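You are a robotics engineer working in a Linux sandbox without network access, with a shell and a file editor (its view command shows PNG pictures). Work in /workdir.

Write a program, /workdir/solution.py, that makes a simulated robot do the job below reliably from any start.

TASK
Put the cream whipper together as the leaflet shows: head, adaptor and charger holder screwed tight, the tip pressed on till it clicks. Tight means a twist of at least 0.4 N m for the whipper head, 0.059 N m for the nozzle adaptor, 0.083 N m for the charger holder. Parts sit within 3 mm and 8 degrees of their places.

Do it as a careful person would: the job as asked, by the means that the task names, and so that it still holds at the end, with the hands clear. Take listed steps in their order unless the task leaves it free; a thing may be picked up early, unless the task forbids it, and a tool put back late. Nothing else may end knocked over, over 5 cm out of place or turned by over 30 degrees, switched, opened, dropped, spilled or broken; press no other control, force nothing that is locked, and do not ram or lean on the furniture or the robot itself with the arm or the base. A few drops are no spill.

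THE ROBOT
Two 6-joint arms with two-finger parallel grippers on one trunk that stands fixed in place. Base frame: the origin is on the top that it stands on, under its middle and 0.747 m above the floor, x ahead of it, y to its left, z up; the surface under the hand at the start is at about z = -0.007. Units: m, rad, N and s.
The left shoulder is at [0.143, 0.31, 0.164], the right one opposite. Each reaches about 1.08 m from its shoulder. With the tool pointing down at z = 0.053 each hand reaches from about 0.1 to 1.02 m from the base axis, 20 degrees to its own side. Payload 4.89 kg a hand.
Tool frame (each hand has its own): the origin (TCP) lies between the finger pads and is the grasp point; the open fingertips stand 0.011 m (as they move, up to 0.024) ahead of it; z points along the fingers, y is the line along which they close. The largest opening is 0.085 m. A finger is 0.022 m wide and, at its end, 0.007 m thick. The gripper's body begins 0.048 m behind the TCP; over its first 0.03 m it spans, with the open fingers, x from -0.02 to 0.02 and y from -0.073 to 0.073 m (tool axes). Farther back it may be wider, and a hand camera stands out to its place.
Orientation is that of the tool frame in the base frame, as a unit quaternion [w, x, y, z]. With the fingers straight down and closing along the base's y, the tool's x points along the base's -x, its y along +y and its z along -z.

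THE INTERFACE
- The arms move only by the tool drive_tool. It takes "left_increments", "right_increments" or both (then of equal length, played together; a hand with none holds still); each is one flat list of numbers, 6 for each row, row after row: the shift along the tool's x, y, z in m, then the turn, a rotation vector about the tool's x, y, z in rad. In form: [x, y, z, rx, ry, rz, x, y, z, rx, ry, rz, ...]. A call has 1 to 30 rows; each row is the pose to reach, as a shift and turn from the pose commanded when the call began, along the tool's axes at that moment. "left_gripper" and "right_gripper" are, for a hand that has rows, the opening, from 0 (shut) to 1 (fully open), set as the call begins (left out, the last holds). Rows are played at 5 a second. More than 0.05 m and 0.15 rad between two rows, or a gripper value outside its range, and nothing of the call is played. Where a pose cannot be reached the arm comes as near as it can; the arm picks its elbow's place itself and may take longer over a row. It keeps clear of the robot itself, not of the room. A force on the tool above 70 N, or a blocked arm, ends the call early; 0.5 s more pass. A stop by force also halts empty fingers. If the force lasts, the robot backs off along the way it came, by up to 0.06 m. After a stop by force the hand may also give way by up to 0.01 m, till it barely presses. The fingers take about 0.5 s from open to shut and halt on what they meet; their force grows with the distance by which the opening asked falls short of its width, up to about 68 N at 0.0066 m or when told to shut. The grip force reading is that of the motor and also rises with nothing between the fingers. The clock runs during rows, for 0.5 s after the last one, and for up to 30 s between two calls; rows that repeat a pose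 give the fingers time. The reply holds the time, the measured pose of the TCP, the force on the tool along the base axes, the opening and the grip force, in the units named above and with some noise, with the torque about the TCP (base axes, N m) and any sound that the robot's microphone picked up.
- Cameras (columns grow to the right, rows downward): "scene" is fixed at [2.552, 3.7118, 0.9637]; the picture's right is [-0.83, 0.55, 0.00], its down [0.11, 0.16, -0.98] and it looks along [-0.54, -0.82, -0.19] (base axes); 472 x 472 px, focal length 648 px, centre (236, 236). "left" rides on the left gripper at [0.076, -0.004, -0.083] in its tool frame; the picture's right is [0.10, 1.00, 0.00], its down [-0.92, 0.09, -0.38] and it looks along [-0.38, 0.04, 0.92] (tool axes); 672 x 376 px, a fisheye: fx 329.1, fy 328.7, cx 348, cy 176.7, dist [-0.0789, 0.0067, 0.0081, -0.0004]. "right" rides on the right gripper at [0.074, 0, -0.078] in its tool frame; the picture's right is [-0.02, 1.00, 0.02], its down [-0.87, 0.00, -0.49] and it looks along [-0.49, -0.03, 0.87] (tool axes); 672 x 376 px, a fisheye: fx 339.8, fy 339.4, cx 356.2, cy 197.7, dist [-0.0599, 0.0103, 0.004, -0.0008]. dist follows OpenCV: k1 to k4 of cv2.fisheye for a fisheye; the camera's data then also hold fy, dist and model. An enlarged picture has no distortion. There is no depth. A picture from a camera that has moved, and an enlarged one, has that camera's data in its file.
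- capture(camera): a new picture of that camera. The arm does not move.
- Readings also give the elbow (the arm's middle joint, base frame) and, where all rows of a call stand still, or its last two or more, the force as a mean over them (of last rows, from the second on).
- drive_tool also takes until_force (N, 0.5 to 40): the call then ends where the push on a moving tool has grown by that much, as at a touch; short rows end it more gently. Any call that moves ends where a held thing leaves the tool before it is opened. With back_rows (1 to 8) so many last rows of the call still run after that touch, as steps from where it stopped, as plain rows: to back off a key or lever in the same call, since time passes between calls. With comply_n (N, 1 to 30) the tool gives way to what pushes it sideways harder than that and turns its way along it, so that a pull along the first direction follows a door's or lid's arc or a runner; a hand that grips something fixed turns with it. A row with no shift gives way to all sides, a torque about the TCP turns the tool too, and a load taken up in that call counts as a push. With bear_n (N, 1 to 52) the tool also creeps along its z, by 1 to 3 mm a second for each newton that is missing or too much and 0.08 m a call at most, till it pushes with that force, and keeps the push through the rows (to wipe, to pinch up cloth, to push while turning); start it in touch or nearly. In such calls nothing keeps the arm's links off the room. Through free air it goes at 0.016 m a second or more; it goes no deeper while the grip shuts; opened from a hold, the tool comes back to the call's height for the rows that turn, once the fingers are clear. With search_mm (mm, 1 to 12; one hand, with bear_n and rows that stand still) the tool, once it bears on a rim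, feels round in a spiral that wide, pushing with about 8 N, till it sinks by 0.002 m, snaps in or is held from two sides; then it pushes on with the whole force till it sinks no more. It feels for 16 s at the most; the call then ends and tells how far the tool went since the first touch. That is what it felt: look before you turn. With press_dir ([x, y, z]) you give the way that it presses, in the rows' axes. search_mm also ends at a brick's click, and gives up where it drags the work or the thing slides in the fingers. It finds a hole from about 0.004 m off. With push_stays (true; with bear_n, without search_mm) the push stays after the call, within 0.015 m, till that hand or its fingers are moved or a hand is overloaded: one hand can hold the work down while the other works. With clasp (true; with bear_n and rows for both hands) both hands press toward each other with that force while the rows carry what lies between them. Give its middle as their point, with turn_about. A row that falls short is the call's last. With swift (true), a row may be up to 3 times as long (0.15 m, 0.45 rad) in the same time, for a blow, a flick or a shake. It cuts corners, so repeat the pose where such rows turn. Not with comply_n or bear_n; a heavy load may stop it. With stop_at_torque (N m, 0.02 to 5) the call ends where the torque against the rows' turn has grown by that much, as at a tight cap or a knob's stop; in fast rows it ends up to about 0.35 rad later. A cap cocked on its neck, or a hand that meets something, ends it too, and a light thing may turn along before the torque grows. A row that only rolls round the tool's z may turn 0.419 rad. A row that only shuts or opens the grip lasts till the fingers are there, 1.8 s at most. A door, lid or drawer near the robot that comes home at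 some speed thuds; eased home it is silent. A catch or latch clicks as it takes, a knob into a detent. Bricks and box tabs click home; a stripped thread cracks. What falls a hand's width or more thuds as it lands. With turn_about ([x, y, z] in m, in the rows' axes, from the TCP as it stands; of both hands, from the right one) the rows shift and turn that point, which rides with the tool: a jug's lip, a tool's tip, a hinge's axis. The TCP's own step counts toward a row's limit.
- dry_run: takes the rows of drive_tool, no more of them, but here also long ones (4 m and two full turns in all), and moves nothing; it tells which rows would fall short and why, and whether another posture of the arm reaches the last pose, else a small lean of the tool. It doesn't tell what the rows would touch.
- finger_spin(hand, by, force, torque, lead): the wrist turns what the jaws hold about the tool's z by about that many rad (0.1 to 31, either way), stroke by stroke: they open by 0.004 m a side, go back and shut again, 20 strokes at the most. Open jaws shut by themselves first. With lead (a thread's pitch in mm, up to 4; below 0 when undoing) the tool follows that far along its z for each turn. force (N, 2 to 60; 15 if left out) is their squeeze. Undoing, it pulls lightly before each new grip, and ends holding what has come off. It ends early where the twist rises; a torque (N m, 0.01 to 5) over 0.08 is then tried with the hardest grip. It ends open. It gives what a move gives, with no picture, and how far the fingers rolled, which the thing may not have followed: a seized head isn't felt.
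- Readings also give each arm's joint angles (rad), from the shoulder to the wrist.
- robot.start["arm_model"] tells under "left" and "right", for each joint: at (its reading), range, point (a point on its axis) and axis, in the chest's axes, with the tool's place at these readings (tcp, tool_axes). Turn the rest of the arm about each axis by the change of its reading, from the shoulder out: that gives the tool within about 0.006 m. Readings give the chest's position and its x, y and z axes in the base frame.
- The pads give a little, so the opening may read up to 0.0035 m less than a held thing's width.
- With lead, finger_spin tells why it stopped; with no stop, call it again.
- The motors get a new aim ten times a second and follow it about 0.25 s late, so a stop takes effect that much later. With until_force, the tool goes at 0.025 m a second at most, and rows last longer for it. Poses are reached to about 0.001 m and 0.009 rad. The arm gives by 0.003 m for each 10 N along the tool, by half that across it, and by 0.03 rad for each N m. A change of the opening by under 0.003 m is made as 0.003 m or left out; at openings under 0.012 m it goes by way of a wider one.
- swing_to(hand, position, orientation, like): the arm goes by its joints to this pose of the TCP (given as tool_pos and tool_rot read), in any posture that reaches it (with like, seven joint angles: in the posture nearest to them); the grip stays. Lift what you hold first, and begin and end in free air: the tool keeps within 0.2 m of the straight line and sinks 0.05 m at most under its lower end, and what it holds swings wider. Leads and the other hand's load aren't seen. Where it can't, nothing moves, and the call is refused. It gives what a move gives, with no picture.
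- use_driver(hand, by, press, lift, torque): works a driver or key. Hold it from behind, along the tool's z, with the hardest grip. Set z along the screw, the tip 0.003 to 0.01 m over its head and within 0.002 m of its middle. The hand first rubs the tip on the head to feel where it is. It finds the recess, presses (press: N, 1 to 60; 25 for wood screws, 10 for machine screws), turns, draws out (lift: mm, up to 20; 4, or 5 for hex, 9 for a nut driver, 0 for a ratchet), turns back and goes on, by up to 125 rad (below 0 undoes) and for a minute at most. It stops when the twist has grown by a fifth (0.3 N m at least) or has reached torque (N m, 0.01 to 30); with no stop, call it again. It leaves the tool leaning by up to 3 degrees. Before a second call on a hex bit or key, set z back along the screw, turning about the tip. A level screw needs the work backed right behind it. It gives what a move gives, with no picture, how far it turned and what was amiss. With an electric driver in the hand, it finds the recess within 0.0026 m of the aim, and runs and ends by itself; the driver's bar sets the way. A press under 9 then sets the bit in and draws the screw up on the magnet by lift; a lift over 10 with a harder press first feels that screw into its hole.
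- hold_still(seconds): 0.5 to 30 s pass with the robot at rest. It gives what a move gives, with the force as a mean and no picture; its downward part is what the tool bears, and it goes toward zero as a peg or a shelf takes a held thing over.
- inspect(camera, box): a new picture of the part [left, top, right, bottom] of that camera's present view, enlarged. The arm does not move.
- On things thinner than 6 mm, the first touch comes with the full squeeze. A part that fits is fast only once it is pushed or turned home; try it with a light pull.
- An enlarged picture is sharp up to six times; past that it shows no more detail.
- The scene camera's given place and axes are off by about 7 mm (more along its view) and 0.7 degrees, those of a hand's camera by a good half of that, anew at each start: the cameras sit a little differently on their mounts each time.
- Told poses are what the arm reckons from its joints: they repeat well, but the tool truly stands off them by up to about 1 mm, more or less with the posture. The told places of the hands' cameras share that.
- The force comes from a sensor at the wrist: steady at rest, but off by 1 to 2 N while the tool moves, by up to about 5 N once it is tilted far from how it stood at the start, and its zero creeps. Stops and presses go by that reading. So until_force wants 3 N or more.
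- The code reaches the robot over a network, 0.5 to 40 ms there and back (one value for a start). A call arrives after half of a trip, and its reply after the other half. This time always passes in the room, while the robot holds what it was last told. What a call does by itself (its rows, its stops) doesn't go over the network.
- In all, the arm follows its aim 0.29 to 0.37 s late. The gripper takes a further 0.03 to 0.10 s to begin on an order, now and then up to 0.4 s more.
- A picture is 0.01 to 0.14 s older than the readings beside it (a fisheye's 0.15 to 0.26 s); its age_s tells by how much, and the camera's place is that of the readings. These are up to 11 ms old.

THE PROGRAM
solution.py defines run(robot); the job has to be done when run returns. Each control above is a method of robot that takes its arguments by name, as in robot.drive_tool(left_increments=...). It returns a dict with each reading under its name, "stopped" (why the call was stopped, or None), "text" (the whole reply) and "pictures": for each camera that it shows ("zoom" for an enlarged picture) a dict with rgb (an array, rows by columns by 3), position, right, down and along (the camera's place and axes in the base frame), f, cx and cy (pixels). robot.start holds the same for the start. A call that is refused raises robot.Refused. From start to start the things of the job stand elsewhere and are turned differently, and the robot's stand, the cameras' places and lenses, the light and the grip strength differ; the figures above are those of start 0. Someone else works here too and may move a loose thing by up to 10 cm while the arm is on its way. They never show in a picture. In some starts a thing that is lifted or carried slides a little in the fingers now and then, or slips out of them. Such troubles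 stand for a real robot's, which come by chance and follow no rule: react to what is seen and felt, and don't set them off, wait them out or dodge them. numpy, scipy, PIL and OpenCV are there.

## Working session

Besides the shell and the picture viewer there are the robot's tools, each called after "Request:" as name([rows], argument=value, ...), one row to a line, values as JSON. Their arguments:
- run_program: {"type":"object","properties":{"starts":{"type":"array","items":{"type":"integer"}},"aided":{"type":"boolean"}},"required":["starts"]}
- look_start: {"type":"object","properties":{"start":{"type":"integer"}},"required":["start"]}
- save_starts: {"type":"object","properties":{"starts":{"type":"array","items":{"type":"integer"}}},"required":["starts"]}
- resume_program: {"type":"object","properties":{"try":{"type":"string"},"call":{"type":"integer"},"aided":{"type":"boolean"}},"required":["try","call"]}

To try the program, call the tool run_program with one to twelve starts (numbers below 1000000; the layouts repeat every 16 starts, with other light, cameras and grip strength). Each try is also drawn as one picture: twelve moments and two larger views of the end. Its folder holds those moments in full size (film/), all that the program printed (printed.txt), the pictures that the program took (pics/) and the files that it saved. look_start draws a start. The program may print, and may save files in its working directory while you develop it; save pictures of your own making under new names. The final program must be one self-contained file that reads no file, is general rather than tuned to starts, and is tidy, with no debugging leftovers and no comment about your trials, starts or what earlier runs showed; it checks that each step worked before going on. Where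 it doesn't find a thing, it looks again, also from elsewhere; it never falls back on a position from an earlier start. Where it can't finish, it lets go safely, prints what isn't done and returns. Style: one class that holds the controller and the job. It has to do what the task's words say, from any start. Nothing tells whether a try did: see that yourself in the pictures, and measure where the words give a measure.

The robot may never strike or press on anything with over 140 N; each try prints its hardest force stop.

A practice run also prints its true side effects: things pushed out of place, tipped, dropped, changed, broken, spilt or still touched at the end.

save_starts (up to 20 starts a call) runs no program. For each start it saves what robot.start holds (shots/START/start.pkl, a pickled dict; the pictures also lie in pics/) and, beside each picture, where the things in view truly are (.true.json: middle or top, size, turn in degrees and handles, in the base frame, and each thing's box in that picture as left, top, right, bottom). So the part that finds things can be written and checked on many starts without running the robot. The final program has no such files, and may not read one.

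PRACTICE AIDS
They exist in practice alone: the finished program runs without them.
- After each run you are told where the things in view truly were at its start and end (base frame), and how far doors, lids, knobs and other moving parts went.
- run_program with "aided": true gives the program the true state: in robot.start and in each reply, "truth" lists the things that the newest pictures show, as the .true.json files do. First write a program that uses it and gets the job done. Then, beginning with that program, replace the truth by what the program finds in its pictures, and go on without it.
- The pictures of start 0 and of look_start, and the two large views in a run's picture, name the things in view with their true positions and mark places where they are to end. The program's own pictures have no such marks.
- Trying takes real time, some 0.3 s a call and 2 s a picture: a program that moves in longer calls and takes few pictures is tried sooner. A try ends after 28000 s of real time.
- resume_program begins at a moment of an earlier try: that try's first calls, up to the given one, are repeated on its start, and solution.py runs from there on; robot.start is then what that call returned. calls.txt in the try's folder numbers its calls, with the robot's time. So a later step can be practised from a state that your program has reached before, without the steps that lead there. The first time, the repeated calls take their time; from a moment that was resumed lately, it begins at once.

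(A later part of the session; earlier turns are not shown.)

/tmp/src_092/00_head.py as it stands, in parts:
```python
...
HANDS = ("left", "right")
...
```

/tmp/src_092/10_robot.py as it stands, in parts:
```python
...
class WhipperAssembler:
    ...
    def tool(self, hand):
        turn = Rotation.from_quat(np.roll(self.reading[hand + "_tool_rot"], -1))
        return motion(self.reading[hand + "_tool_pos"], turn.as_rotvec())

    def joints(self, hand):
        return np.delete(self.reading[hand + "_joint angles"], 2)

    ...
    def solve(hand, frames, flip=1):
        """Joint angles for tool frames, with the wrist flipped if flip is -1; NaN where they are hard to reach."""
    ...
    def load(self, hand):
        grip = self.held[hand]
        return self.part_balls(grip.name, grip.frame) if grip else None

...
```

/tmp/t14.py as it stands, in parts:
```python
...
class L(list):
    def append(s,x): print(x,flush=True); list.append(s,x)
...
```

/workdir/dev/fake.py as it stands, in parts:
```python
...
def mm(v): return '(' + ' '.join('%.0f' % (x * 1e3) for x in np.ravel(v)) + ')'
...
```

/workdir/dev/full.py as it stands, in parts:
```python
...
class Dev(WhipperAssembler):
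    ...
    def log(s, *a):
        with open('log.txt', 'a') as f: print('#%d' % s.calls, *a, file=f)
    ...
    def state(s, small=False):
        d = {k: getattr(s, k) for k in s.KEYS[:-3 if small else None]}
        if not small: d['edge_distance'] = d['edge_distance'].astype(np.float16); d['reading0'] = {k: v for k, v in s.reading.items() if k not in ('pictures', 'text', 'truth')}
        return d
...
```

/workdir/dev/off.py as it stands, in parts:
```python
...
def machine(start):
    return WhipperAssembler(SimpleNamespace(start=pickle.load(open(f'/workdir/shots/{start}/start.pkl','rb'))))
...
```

```bash
cd /workdir; python3 - <<'EOF'
import glob,re,pickle
rows=[]
for f in sorted(glob.glob('runs/0[6-9]*_start*/log.txt')):
    r=f.split('/')[1]
    if r[:3] not in('067','085','088','089','093'): continue
    t=open(f).read(); W=re.findall(r'WORKED (\d+) grip ([\d.]+) (\[.*?\]) (\[.*?\])',t)
    if 'TAKE' not in t or 'TWIST holder' not in t: continue
    S=sorted(glob.glob(f'runs/{r}/state*.pkl'),key=lambda x:int(re.findall(r'state(\d+)',x)[0]))
    g=0
    for s in S:
        d=pickle.load(open(s,'rb'))
        if d.get('helper') and d['held'][d['helper']] and 'reading0' in d: g=d['reading0'][d['helper']+'_finger_force']; sc=d['scale']
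    H=re.findall(r'TWIST head ([\d.]+)',t); HH=re.findall(r'TWIST holder ([\d.]+)',t)
    rows.append((g,r,'sc %.3f'%sc,'head',H[-1],'holder',HH[:3],[int(w[0]) for w in W],'done' if 'add holder True' in t else 'FAIL', W and W[-1][3][-70:]))
for r in sorted(rows): print(*r)
EOF
```

```text
28.0 088_start183 sc 1.057 head 0.86 holder ['0.21', '0.23', '0.26'] [501, 10] done [0.01, 0.4, 0.42, 0.01, 0.02, 0.08, 0.03, 0.02, -0.02, 0.02]
28.2 093_start231 sc 1.057 head 0.69 holder ['0.23', '0.22', '0.19'] [71, 71, 71, 71, 71, 71, 71, 71, 71] FAIL 0.31, 0.33, 0.25, 0.21, 0.28, 0.26, 0.24, 0.26, 0.06, 0.3, 0.01, 0.31]
30.7 089_start191 sc 1.035 head 0.95 holder ['0.23', '0.46'] [12] done 0.04, 0.39, 0.4, 0.34, 0.83, 0.54, 0.02, 0.03, 0.02, 0.01, 0.01, 0.02]
30.7 089_start197 sc 1.044 head 0.86 holder ['0.24', '0.38'] [30] done 0.83, 0.62, 0.49, 0.66, 0.52, 0.57, 0.58, 0.02, 0.06, 0.0, 0.01, 0.04]
31.1 067_start100 sc 1.004 head 0.65 holder ['0.02', '0.18'] [] done []
31.3 085_start161 sc 1.075 head 0.85 holder ['0.26', '0.44'] [19] done 0.81, 0.76, 0.76, 0.79, 0.7, 0.0, 0.02, -0.01, 0.04, 0.06, 0.04, 0.05]
33.2 088_start184 sc 1.067 head 1.06 holder ['0.41'] [] done []
33.3 085_start171 sc 1.051 head 0.77 holder ['0.29'] [] done []
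34.3 088_start187 sc 1.054 head 0.85 holder ['0.29', '0.21'] [35] done  0.26, 0.33, 0.38, 0.47, 0.45, 0.45, -0.02, 0.02, -0.02, -0.04, -0.03]
34.9 067_start98 sc 1.000 head 0.89 holder ['0.19'] [435] FAIL 0.55, 0.53, 0.51, 0.5, 0.58, 0.62, 0.55, 0.64, 0.55, 0.55, 0.56, 0.57]
35.6 067_start108 sc 1.026 head 0.73 holder ['0.17', '0.24'] [156] done .26, 0.25, 0.12, 0.36, 0.17, 0.4, 0.32, 0.04, 0.07, 0.05, 0.07, -0.01]
36.8 093_start232 sc 1.062 head 0.89 holder ['0.23', '0.19'] [15] done 0.37, 0.35, 0.33, 0.33, 0.43, 0.62, 0.56, 0.0, 0.17, 0.02, 0.02, 0.02]
38.4 093_start225 sc 1.079 head 1.08 holder ['0.19', '0.45'] [18] done  0.5, 0.78, 0.72, 0.75, 0.84, 0.68, 0.78, 0.03, 0.03, 0.0, 0.02, 0.01]
42.0 088_start178 sc 1.002 head 0.83 holder ['0.22', '0.38'] [45] done 0.61, 0.71, 0.71, 0.67, 0.28, 0.41, 0.34, 0.01, 0.05, 0.0, 0.0, -0.01]
42.0 093_start228 sc 1.002 head 0.72 holder ['0.25', '0.44'] [32] done .17, 0.58, 0.45, 0.29, 0.14, 0.41, 0.22, 0.02, 0.06, 0.01, 0.01, 0.01]
42.2 088_start181 sc 1.041 head 0.94 holder ['0.24', '0.32'] [12] done 1, 0.28, 0.64, 0.59, 0.63, 0.48, -0.01, 0.01, -0.02, -0.02, 0.04, 0.0]
48.4 088_start177 sc 1.077 head 0.89 holder ['0.24', '0.32'] [15] done 0.69, 0.7, 0.96, 0.67, 0.82, 0.03, 0.02, 0.03, 0.01, 0.02, 0.03, 0.03]
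49.3 088_start182 sc 1.057 head 0.86 holder ['0.19', '0.22'] [42] done 0.27, 0.28, 0.39, 0.59, -0.06, 0.2, -0.03, -0.02, -0.02, -0.03, -0.01]
51.1 089_start189 sc 1.045 head 0.87 holder ['0.21', '0.39'] [12] done .03, 0.46, 0.16, 0.97, 0.02, 0.02, 0.05, 0.02, 0.01, 0.03, 0.01, 0.02]
51.7 088_start180 sc 0.998 head 1.15 holder ['0.41'] [] done []
53.9 085_start167 sc 1.056 head 0.89 holder ['0.19', '0.28'] [10] done [0.04, 0.03, 0.04, 0.05, 0.07, 0.05, 0.05, 0.08, 0.05, 0.04]
57.3 093_start224 sc 1.006 head 0.97 holder ['0.02', '0.39'] [] done []
58.7 089_start190 sc 1.117 head 1.15 holder ['0.19', '0.57'] [14] done 49, 0.66, 0.71, 0.7, 0.6, 0.69, 0.8, 0.07, 0.0, 0.05, 0.02, 0.01, 0.0]
59.8 085_start173 sc 1.040 head 0.97 holder ['0.24', '0.22'] [10] done [-0.01, 0.35, 0.39, 0.48, -0.01, -0.01, -0.02, 0.0, 0.01, -0.02]
61.9 085_start175 sc 1.034 head 0.89 holder ['0.36'] [] done []
61.9 089_start204 sc 1.025 head 0.87 holder ['0.25', '0.22', '0.20'] [71, 71, 21] done 3, 0.41, 0.64, 0.48, 0.56, 0.62, 0.73, -0.02, -0.02, 0.01, 0.01, 0.01]
64.3 089_start201 sc 1.007 head 1.22 holder ['0.25', '0.02', '0.22'] [23] done 63, 0.6, 1.03, 0.5, 0.53, 1.04, -0.02, 0.0, 0.01, 0.0, 0.0, 0.01, 0.0]
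67.8 088_start179 sc 1.005 head 1.13 holder ['0.19', '0.33'] [20] done  0.5, 0.58, 0.44, 0.63, 0.79, 0.75, 0.86, 0.0, 0.02, 0.01, 0.03, 0.01]
68.1 067_start102 sc 1.060 head 0.87 holder ['0.16', '0.41'] [15] done 0.57, 0.49, 0.45, 0.58, 0.65, 0.67, 0.29, -0.02, 0.07, 0.0, 0.0, 0.01]
68.3 067_start101 sc 1.043 head 0.76 holder ['0.18', '0.33'] [12] done [-0.01, 0.03, 0.0, 0.34, 0.65, 0.0, 0.0, 0.0, 0.04, 0.0, 0.0, 0.04]
68.8 089_start195 sc 1.005 head 1.00 holder ['0.35'] [] done []
71.7 093_start234 sc 1.036 head 0.86 holder ['0.22', '0.52'] [10] done [0.02, 0.5, 0.63, -0.01, 0.0, 0.04, 0.0, 0.01, 0.02, 0.02]
73.4 088_start176 sc 1.005 head 0.98 holder ['0.25', '0.24'] [14] done 7, 0.61, 0.54, 0.55, 0.63, 0.57, 0.7, -0.04, -0.01, 0.0, -0.01, -0.01]
73.6 088_start185 sc 1.000 head 1.01 holder ['0.20', '0.55'] [26] done , 0.22, 0.33, 0.34, 0.39, 0.65, 0.3, 0.73, 0.01, 0.06, 0.0, 0.0, 0.01]
75.2 088_start186 sc 1.034 head 0.81 holder ['0.21', '0.29'] [12] done [-0.01, 0.4, 0.7, 0.45, 0.53, 0.54, 0.0, 0.01, 0.0, 0.0, 0.03, 0.01]
78.5 085_start170 sc 1.033 head 0.89 holder ['0.22', '0.26'] [15] done 0.01, 0.49, 0.97, 0.94, 0.94, -0.02, 0.02, 0.02, 0.0, 0.01, 0.02, 0.0]
78.7 089_start192 sc 1.007 head 0.86 holder ['0.21', '0.44'] [10] done [0.02, 0.42, 0.61, 0.04, 0.03, 0.04, 0.04, 0.05, 0.03, 0.01]
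80.4 089_start222 sc 1.117 head 0.86 holder ['0.22', '0.24'] [10] done [0.03, 0.02, 0.04, 0.03, 0.08, 0.01, 0.04, 0.04, 0.17, 0.03]
81.7 085_start172 sc 1.024 head 0.87 holder ['0.22', '0.30'] [25] done 0.7, 0.77, 0.71, 0.82, 0.66, 0.82, 0.77, 0.02, 0.04, 0.03, 0.03, 0.01]
82.0 093_start227 sc 0.998 head 0.96 holder ['0.23', '0.22'] [10] done [-0.01, 0.4, 0.61, 0.01, 0.01, 0.04, 0.01, 0.0, 0.06, 0.03]
83.4 093_start229 sc 1.043 head 0.93 holder ['0.20', '0.35'] [14] done .38, 0.41, 0.22, 0.64, 0.48, 0.65, 0.65, 0.01, 0.04, 0.0, 0.02, -0.03]
84.1 085_start163 sc 1.004 head 1.06 holder ['0.21', '0.41'] [15] done .97, 0.63, 0.83, 0.87, 0.01, 0.01, 0.04, 0.02, 0.03, 0.02, 0.02, 0.03]
84.1 085_start174 sc 1.114 head 1.15 holder ['0.19', '0.52'] [30] done  0.26, 0.72, 0.83, 0.74, 0.94, 0.99, -0.04, 0.06, -0.02, -0.04, -0.02]
84.1 093_start233 sc 0.998 head 0.84 holder ['0.21', '0.29'] [10] done [-0.03, 0.26, 0.53, 0.5, -0.05, -0.03, 0.0, -0.02, -0.02, -0.07]
84.4 067_start104 sc 1.059 head 1.02 holder ['0.05', '0.45'] [] done []
87.1 085_start169 sc 1.005 head 0.93 holder ['0.20', '0.42'] [14] done 28, 0.43, 0.58, 0.7, 0.87, 0.5, 0.9, 0.01, 0.0, 0.01, -0.01, 0.0, 0.0]
90.7 089_start202 sc 1.041 head 1.08 holder ['0.20', '0.36'] [14] done 0.06, 0.35, 0.4, 0.36, 0.68, 0.83, 0.01, 0.02, 0.0, 0.02, -0.03, 0.01]
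94.5 093_start188 sc 1.027 head 0.86 holder ['0.19', '0.37'] [11] done [0.01, 0.48, 0.74, 0.02, 0.01, 0.03, 0.02, -0.02, -0.01, -0.01, -0.01]
```

```bash
cd /workdir; awk '{n=substr($1,2)+0} n>=415&&n<=660' runs/093_start231/log.txt | cut -c1-330; grep "TWIST head\|TWIST adaptor" runs/093_start231/log.txt
```

```text
#419 sight right charger [0.43] (0.9 0.8 0.0) 
#422    . R {'until_force': 6} [] (324.8 -199.5 58.9) F [0.6, -0.1, -0.7] M [0.0, 0.11, 0.02] w 0.0301
#423    . R {'right_gripper': 0.0} [] (324.8 -199.5 59.1) F [0.6, 0.0, -0.1] M [0.01, 0.08, 0.03] w 0.0173
#426 grip charger [0.35, 0.36] (-0.0 0.2 0.6) 1.0deg 
#429 grip charger [0.35, 0.35] (-0.0 -0.0 0.2) 0.2deg 
#431    . R {'until_force': 4} ['stopped in row 9 (right hand): the force on the tool changed by as much as was asked'] (208.5 50.6 203.2) F [0.2, 0.4, 0.4] M [-0.06, 0.07, 0.03] w 0.0173
#431 foot charger (0.1 0.5 0.6)
#431 foot charger (0.1 0.5 0.6)
#434    . R {'right_gripper': 0.0} [] (208.3 50.3 253.1) F [0.2, -0.5, -0.7] M [0.07, 0.05, 0.01] w 0.0
#438    . R {'until_force': 4} ['stopped in row 6 (right hand): the force on the tool changed by as much as was asked'] (208.5 51.1 230.1) F [0.7, -0.1, 0.6] M [0.0, 0.1, 0.01] w 0.0
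#439    . R {'bear_n': 10} [] (208.8 51.3 230.0) F [0.0, 0.2, 9.7] M [-0.05, 0.08, 0.03] w 0.0
#440 HOME charger (0.4) 
#440 ===== add charger True sim 796s real 1219s
#447 measure head [0.29, 0.29, 0.29] (-0.1 0.1 0.0) 
#447 TAKE right holder lean 1 to axis 90
#452 sight right holder [0.22] (0.7 -1.6 0.0) 
#455    . R {'until_force': 6} [] (110.3 -155.0 27.9) F [0.1, 0.4, 0.0] M [-0.07, 0.02, 0.02] w 0.0383
#456    . R {'right_gripper': 0.0} [] (110.3 -155.0 28.0) F [-0.1, 0.4, 0.1] M [-0.04, 0.03, 0.02] w 0.0259
#459 grip holder [0.28, 0.28] (-0.5 0.2 0.2) 0.9deg 
#463 grip holder [0.31, 0.32] (0.2 0.1 -0.1) 0.1deg 
#469    . R {'until_force': 4} ['stopped in row 27 (right hand): the force on the tool changed by as much as was asked'] (223.2 45.6 205.7) F [-0.5, -2.2, -3.6] M [0.26, 0.68, -0.44] w 0.0259
#469 foot holder (0.2 0.4 3.1)
#469 foot holder (0.2 0.4 3.1)
#478    . R {'until_force': 6} [] (208.2 50.4 222.3) F [-0.2, 0.3, -0.5] M [-0.07, -0.02, 0.0] w 0.0376
#479    . R {'right_gripper': 0.0} [] (208.2 50.6 222.5) F [-0.3, 1.0, 0.2] M [-0.02, -0.02, 0.01] w 0.0259
#480    . R {'until_force': 6} ['stopped in row 4 (right hand): the force on the tool changed by as much as was asked'] (208.0 50.4 222.8) F [0.2, 0.1, 0.3] M [-0.05, 0.06, 0.01] w 0.0259
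#483    . R {'right_gripper': 0.0} [] (208.1 50.4 221.7) F [0.0, 0.0, 0.2] M [-0.02, 0.03, 0.01] w 0.0259
#484    . R {'by': 30, 'force': 25, 'torque': 0.25, 'lead': np.float64(2.114)} ['fingers rolled: 13.212', 'strokes: 6', 'stopped: the twist at the wrist rose to the torque asked for'] (208.0 50.3 218.1) F [-0.2, 0.0, -0.6] M [0.0, -0.01, 0.01] w 0.0396
#486    . R {'right_gripper': 0.0} [] (208.0 50.2 218.2) F [0.3, -0.5, 0.0] M [0.05, 0.02, 0.03] w 0.0256
#494 TWIST holder 0.23 [0.02, 0.06, 0.09, 0.16, 0.19, 0.25, 0.34]
#495    . R {'right_gripper': 0.0} [] (208.0 49.9 267.4) F [-0.3, 0.3, -0.2] M [-0.07, -0.04, 0.01] w 0.0
#498    . R {'until_force': 4} ['stopped in row 6 (right hand): the force on the tool changed by as much as was asked'] (208.2 50.7 247.6) F [-0.1, -0.6, 1.5] M [-0.02, -0.01, 0.04] w 0.0
#629 WORKED 71 grip 28.4 [0.02, 0.19, 0.18, 0.51, 0.33, 0.22, 0.25, 0.21, 0.37, 0.22, 0.25, 0.18, 0.35, 0.23] [0.36, 0.24, 0.24, 0.24, 0.2, 0.37, 0.34, 0.25, 0.28, 0.22, 0.19, 0.36, 0.31, 0.19]
#635    . R {'until_force': 6} [] (208.7 50.8 220.3) F [-0.1, 0.0, 0.6] M [-0.03, 0.0, 0.02] w 0.038
#636    . R {'right_gripper': 0.0} [] (208.7 50.7 220.5) F [0.2, -0.6, 2.4] M [0.0, -0.13, 0.04] w 0.0259
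#637    . R {'until_force': 6} ['stopped in row 4 (right hand): the force on the tool changed by as much as was asked'] (208.7 50.5 220.6) F [0.2, -0.1, 0.4] M [0.0, 0.01, 0.04] w 0.0259
#641    . R {'right_gripper': 0.0} [] (208.9 50.6 220.9) F [0.5, 0.2, 0.6] M [-0.03, 0.06, 0.01] w 0.0259
#642    . R {'by': 30, 'force': 25, 'torque': 0.25, 'lead': np.float64(2.114)} ['fingers rolled: 0.105', 'strokes: 2', 'stopped: the twist at the wrist rose to the torque asked for'] (209.2 50.8 221.0) F [0.0, 0.8, -0.3] M [-0.15, 0.01, 0.01] w 0.0396
#644    . R {'right_gripper': 0.0} [] (209.2 50.8 221.1) F [-0.1, 1.1, 0.1] M [-0.15, 0.0, 0.02] w 0.0256
#651 TWIST holder 0.22 [0.01, 0.07, 0.13, 0.15, 0.23, 0.31]
#652    . R {'right_gripper': 0.0} [] (209.0 50.8 271.0) F [0.2, 0.4, -0.5] M [-0.1, 0.02, 0.01] w 0.0
#655    . R {'until_force': 4} ['stopped in row 6 (right hand): the force on the tool changed by as much as was asked'] (208.6 50.2 247.3) F [-0.1, 1.1, 1.4] M [-0.19, 0.0, 0.01] w 0.0
#294 TWIST head 0.69 [0.01, 0.11, 0.49, 0.32, 0.64, 0.69, 0.69, 0.55, 0.51, 0.55, 0.57, 0.54, 0.51, 0.46, 0.37, 0.37, 0.3, 0.22, 0.16, 0.14, 0.16, 0.27, 0.44, 0.7, 0.7, 0.83]
#402 TWIST adaptor 0.17 [0.01, 0.03, 0.05, 0.04, 0.05, 0.14, 0.15, 0.17, 0.13, 0.13, 0.11, 0.1, 0.08, 0.04, 0.05, 0.09, 0.13, 0.14, 0.18, 0.18]
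```

```bash
cd /workdir; python3 - <<'EOF'
import glob,re,pickle
rows=[]
for f in sorted(glob.glob('runs/0[6-9]*_start*/log.txt')):
    r=f.split('/')[1]
    if r[:3] not in('085','088','089','093'): continue
    t=open(f).read()
    if 'TWIST holder' not in t: continue
    seg=t[:t.index('TWIST holder')]; seg=seg[seg.rindex('foot holder'):]
    W=re.findall(r'WORKED (\d+)',t)
    rows.append((seg.count("'until_force': 4"),r,seg.split('\n')[0],re.findall(r'rolled: ([\d.]+)',seg),re.findall(r'TWIST holder ([\d.]+)',t)[:3],W[:4]))
for r in sorted(rows): print(*r)
EOF
awk '{n=substr($1,2)+0} n>=415&&n<=500' runs/093_start224/log.txt | cut -c1-260
```

```text
0 085_start161 foot holder (0.4 -0.3 0.5) ['12.13'] ['0.26', '0.44'] ['19']
0 085_start163 foot holder (-0.3 0.2 1.4) ['10.367'] ['0.21', '0.41'] ['15']
0 085_start167 foot holder (0.3 -0.4 4.7) ['12.654'] ['0.19', '0.28'] ['10']
0 085_start170 foot holder (0.0 -0.1 -0.6) ['5.533'] ['0.22', '0.26'] ['15']
0 085_start172 foot holder (0.0 -0.0 4.0) ['10.594'] ['0.22', '0.30'] ['25']
0 085_start173 foot holder (-4.3 -0.4 2.0) ['11.03'] ['0.24', '0.22'] ['10']
0 085_start174 foot holder (0.2 0.0 0.5) ['9.913'] ['0.19', '0.52'] ['30']
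0 085_start175 foot holder (-1.0 -0.4 4.5) ['21.118', '0.489'] ['0.36'] []
0 088_start176 foot holder (-0.1 0.8 -0.1) ['6.877'] ['0.25', '0.24'] ['14']
0 088_start177 foot holder (-0.3 -0.0 2.6) ['11.729'] ['0.24', '0.32'] ['15']
0 088_start178 foot holder (-0.3 0.5 -0.5) ['5.637'] ['0.22', '0.38'] ['45']
0 088_start179 foot holder (0.4 -0.3 3.5) ['9.948'] ['0.19', '0.33'] ['20']
0 088_start180 foot holder (-0.4 0.1 3.7) ['21.118', '8.779'] ['0.41'] []
0 088_start181 foot holder (0.2 -0.3 0.7) ['3.875'] ['0.24', '0.32'] ['12']
0 088_start182 foot holder (0.3 0.4 4.5) ['12.706'] ['0.19', '0.22'] ['42']
0 088_start183 foot holder (0.5 -0.4 3.4) ['13.265'] ['0.21', '0.23', '0.26'] ['501', '10']
0 088_start186 foot holder (0.5 0.3 1.0) ['5.899'] ['0.21', '0.29'] ['12']
0 088_start187 foot holder (0.1 -0.1 3.3) ['10.838'] ['0.29', '0.21'] ['35']
0 089_start189 foot holder (0.5 -0.2 1.4) ['10.734'] ['0.21', '0.39'] ['12']
0 089_start190 foot holder (-0.4 0.1 0.5) ['9.966'] ['0.19', '0.57'] ['14']
0 089_start191 foot holder (0.6 0.3 0.9) ['3.944'] ['0.23', '0.46'] ['12']
0 089_start192 foot holder (-0.3 0.2 0.1) ['6.737'] ['0.21', '0.44'] ['10']
0 089_start197 foot holder (-0.0 -0.2 0.5) ['3.875'] ['0.24', '0.38'] ['30']
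0 089_start201 foot holder (-0.4 0.0 2.0) ['13.142'] ['0.25', '0.02', '0.22'] ['23']
0 089_start202 foot holder (0.5 -0.2 -0.4) ['5.882'] ['0.20', '0.36'] ['14']
0 089_start204 foot holder (-0.3 0.6 3.5) ['10.612'] ['0.25', '0.22', '0.20'] ['71', '71', '21']
0 089_start222 foot holder (-0.0 0.5 1.4) ['9.913'] ['0.22', '0.24'] ['10']
0 093_start188 foot holder (0.2 -0.7 1.5) ['10.838'] ['0.19', '0.37'] ['11']
0 093_start224 foot holder (0.1 0.4 1.2) ['6.737'] ['0.02', '0.39'] []
0 093_start225 foot holder (-0.2 -0.0 2.9) ['12.078'] ['0.19', '0.45'] ['18']
0 093_start227 foot holder (-0.2 -0.8 3.0) ['10.455'] ['0.23', '0.22'] ['10']
0 093_start228 foot holder (0.4 0.1 1.5) ['10.769'] ['0.25', '0.44'] ['32']
0 093_start229 foot holder (0.5 0.8 4.0) ['4.171'] ['0.20', '0.35'] ['14']
0 093_start231 foot holder (0.2 0.4 3.1) ['13.212'] ['0.23', '0.22', '0.19'] ['71', '71', '71', '71']
0 093_start232 foot holder (0.2 -0.4 -0.4) ['5.952'] ['0.23', '0.19'] ['15']
0 093_start234 foot holder (0.2 0.0 1.5) ['5.952'] ['0.22', '0.52'] ['10']
1 085_start169 foot holder (0.0 0.2 3.4) ['12.793'] ['0.20', '0.42'] ['14']
1 085_start171 foot holder (-0.4 0.1 2.8) ['21.118', '7.435'] ['0.29'] []
1 088_start184 foot holder (0.2 0.1 2.5) ['21.118', '2.426'] ['0.41'] []
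1 088_start185 foot holder (0.1 -0.9 4.4) ['12.584'] ['0.20', '0.55'] ['26']
1 093_start233 foot holder (-0.0 0.2 4.0) ['13.09'] ['0.21', '0.29'] ['10']
2 089_start195 foot holder (-0.4 -0.4 2.5) ['21.118', '7.051'] ['0.35'] []
#417    . L {'until_force': 4} ['stopped in row 27 (left hand): the force on the tool changed by as much as was asked'] (204.2 69.0 194.1) F [1.1, -1.0, 6.7] M [-0.22, -0.16, 0.09] w 0.0249
#417 foot holder (0.1 0.4 1.2)
#417 foot holder (0.1 0.4 1.2)
#424    . L {'until_force': 6} [] (189.8 71.3 207.8) F [0.2, -0.4, 0.2] M [0.04, 0.03, 0.0] w 0.0363
#425    . L {'left_gripper': 0.0} [] (189.7 71.1 208.0) F [-0.6, -1.3, 1.4] M [-0.01, 0.08, 0.01] w 0.0244
#426    . L {'until_force': 6} ['stopped in row 4 (left hand): the force on the tool changed by as much as was asked'] (189.5 71.3 208.6) F [0.1, -0.5, 0.2] M [0.06, 0.02, 0.02] w 0.0244
#435    . L {'left_gripper': 0.0} [] (189.6 71.2 207.8) F [0.7, -0.9, 0.1] M [0.13, 0.1, 0.01] w 0.0249
#436    . L {'by': 30, 'force': 25, 'torque': 0.25, 'lead': np.float64(2.012)} ['fingers rolled: 6.737', 'strokes: 4', 'stopped: the twist at the wrist rose to the torque asked for'] (189.6 71.5 205.8) F [0.1, -0.9, 0.0] M [0.13, 0.03, 0.01] w 0.0363
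#438    . L {'left_gripper': 0.0} [] (189.7 71.4 206.0) F [-0.2, 1.3, 7.0] M [0.31, 0.29, -0.01] w 0.0249
#465 TWIST holder 0.02 [0.0, 0.0, 0.01, 0.01, -0.02, -0.03, -0.03, -0.01, 0.05, -0.01, 0.01, -0.04, 0.01, -0.01, 0.0, 0.01, -0.01, 0.0, 0.0, -0.04, 0.01, -0.03, 0.02, 0.02, 0.02, -0.01]
#466    . L {'left_gripper': 0.0} [] (189.7 71.5 256.0) F [0.6, -0.3, -0.8] M [0.05, 0.08, -0.02] w 0.0
#469    . L {'until_force': 4} ['stopped in row 6 (left hand): the force on the tool changed by as much as was asked'] (190.1 71.2 231.9) F [0.5, -1.5, 0.6] M [0.15, 0.05, 0.0] w 0.0
#470 HOME holder (5.2) 
#470 !! SETBACK RuntimeError('the holder is not tight') screw<fasten<add<persist
#476    . L {'until_force': 6} [] (190.0 71.1 205.3) F [0.4, -0.6, -0.1] M [0.07, 0.04, 0.02] w 0.0367
#477    . L {'left_gripper': 0.0} [] (189.5 70.9 205.6) F [-2.0, -5.4, 0.4] M [0.44, -0.78, 0.03] w 0.0249
#478    . L {'until_force': 6} ['stopped in row 1 (left hand): the force on the tool changed by as much as was asked'] (189.5 70.8 205.3) F [-2.5, 5.1, 9.2] M [-0.41, 1.12, -0.02] w 0.0249
#485    . L {'left_gripper': 0.0} [] (189.6 70.9 206.3) F [-0.2, -1.1, 0.3] M [0.12, 0.04, -0.02] w 0.0249
#486    . L {'by': 30, 'force': 25, 'torque': 0.25, 'lead': np.float64(2.012)} ['fingers rolled: 17.174', 'strokes: 7', 'stopped: the twist at the wrist rose to the torque asked for'] (188.1 71.1 202.9) F [0.7, -0.3, 0.1] M [0.04, 0.09, 0.01] w 0.0372
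#488    . L {'left_gripper': 0.0} [] (188.1 71.1 203.1) F [0.5, -1.2, 0.7] M [0.16, 0.12, 0.0] w 0.0249
#492 TWIST holder 0.39 [0.01, 0.4, 0.63]
#493    . L {'left_gripper': 0.0} [] (188.1 71.1 253.0) F [0.7, -0.5, -0.2] M [0.07, 0.09, -0.01] w 0.0
#496    . L {'until_force': 4} ['stopped in row 7 (left hand): the force on the tool changed by as much as was asked'] (190.4 71.5 226.7) F [0.4, -0.7, 0.3] M [0.15, 0.06, 0.02] w 0.0
#497 HOME holder (0.0) 
#497 ===== add holder True sim 1033s real 1697s
```

Request:
save_starts(starts=[3014,3030,3046,3062,3078,3094,3110,3126,3008,3009,3010,3011,3012,3013,3015,3016,3017,3018,3019,3020])

```text
shots/3014: start.pkl, pics/000_scene.true.json, pics/000_right.true.json, pics/000_left.true.json
shots/3030: start.pkl, pics/000_scene.true.json, pics/000_right.true.json, pics/000_left.true.json
shots/3046: start.pkl, pics/000_scene.true.json, pics/000_right.true.json, pics/000_left.true.json
shots/3062: start.pkl, pics/000_scene.true.json, pics/000_right.true.json, pics/000_left.true.json
shots/3078: start.pkl, pics/000_scene.true.json, pics/000_right.true.json, pics/000_left.true.json
shots/3094: start.pkl, pics/000_scene.true.json, pics/000_right.true.json, pics/000_left.true.json
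shots/3110: start.pkl, pics/000_scene.true.json, pics/000_right.true.json, pics/000_left.true.json
shots/3126: start.pkl, pics/000_scene.true.json, pics/000_right.true.json, pics/000_left.true.json
shots/3008: start.pkl, pics/000_scene.true.json, pics/000_right.true.json, pics/000_left.true.json
shots/3009: start.pkl, pics/000_scene.true.json, pics/000_right.true.json, pics/000_left.true.json
shots/3010: start.pkl, pics/000_scene.true.json, pics/000_right.true.json, pics/000_left.true.json
shots/3011: start.pkl, pics/000_scene.true.json, pics/000_right.true.json, pics/000_left.true.json
shots/3012: start.pkl, pics/000_scene.true.json, pics/000_right.true.json, pics/000_left.true.json
shots/3013: start.pkl, pics/000_scene.true.json, pics/000_right.true.json, pics/000_left.true.json
shots/3015: start.pkl, pics/000_scene.true.json, pics/000_right.true.json, pics/000_left.true.json
shots/3016: start.pkl, pics/000_scene.true.json, pics/000_right.true.json, pics/000_left.true.json
shots/3017: start.pkl, pics/000_scene.true.json, pics/000_right.true.json, pics/000_left.true.json
shots/3018: start.pkl, pics/000_scene.true.json, pics/000_right.true.json, pics/000_left.true.json
shots/3019: start.pkl, pics/000_scene.true.json, pics/000_right.true.json, pics/000_left.true.json
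shots/3020: start.pkl, pics/000_scene.true.json, pics/000_right.true.json, pics/000_left.true.json
```

```bash
cd /workdir/dev; cat > u1.py <<'EOF'
import sys; lo=int(sys.argv[1]); sys.argv=sys.argv[:1]
exec(open('/workdir/dev/fake.py').read())
Q={h:[] for h in HANDS}; P={h:[] for h in HANDS}
for s in sorted(int(os.path.basename(d)) for d in glob.glob('/workdir/shots/*')):
    if s<lo: continue
    m=machine(s); r=m.reading
    for h in HANDS:
        q=m.joints(h); d=np.abs(m.solve(h,m.tool(h))[0]-q).max()
        if not d<.03 or abs(r[h+'_joint angles'][2])>.001: print(s,s%16,h,q.round(2),mm(r[h+'_tool_pos']),m.tool(h)[:3,2].round(2),m.solve(h,m.tool(h))[0].round(2))
        else: Q[h].append(q); P[h].append(m.tool(h)[:3,3])
for h in HANDS: print(h,len(Q[h]),np.min(Q[h],0),np.max(Q[h],0),np.min(P[h],0),np.max(P[h],0))
EOF
python3 u1.py 0
```

```text
10 10 right [-1.72 -0.34  1.87  1.53  1.57 -1.72] (140 -786 337) [ 0.  0. -1.] [nan nan nan nan nan nan]
26 10 right [-1.72 -0.34  1.91  1.57  1.57 -1.72] (140 -786 324) [ 0.  0. -1.] [nan nan nan nan nan nan]
230 6 right [ 2.76 -1.22  1.36  0.14  1.57  2.75] (237 -636 457) [ 0.  0. -1.] [-1.39 -0.52  1.65  1.13  1.57 -1.39]
left 57 [-0.873 -0.501  1.033  1.377  1.569 -0.873] [0.74  0.421 2.077 1.709 1.573 0.738] [ 0.3673 -0.0912  0.2869] [0.5892 0.6079 0.3922]
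right 54 [-1.29  -0.956  1.173  1.134  1.569 -1.29 ] [0.747 0.379 2.199 1.695 1.574 0.747] [ 0.2146 -0.7904  0.2856] [0.588  0.0633 0.3923]
```

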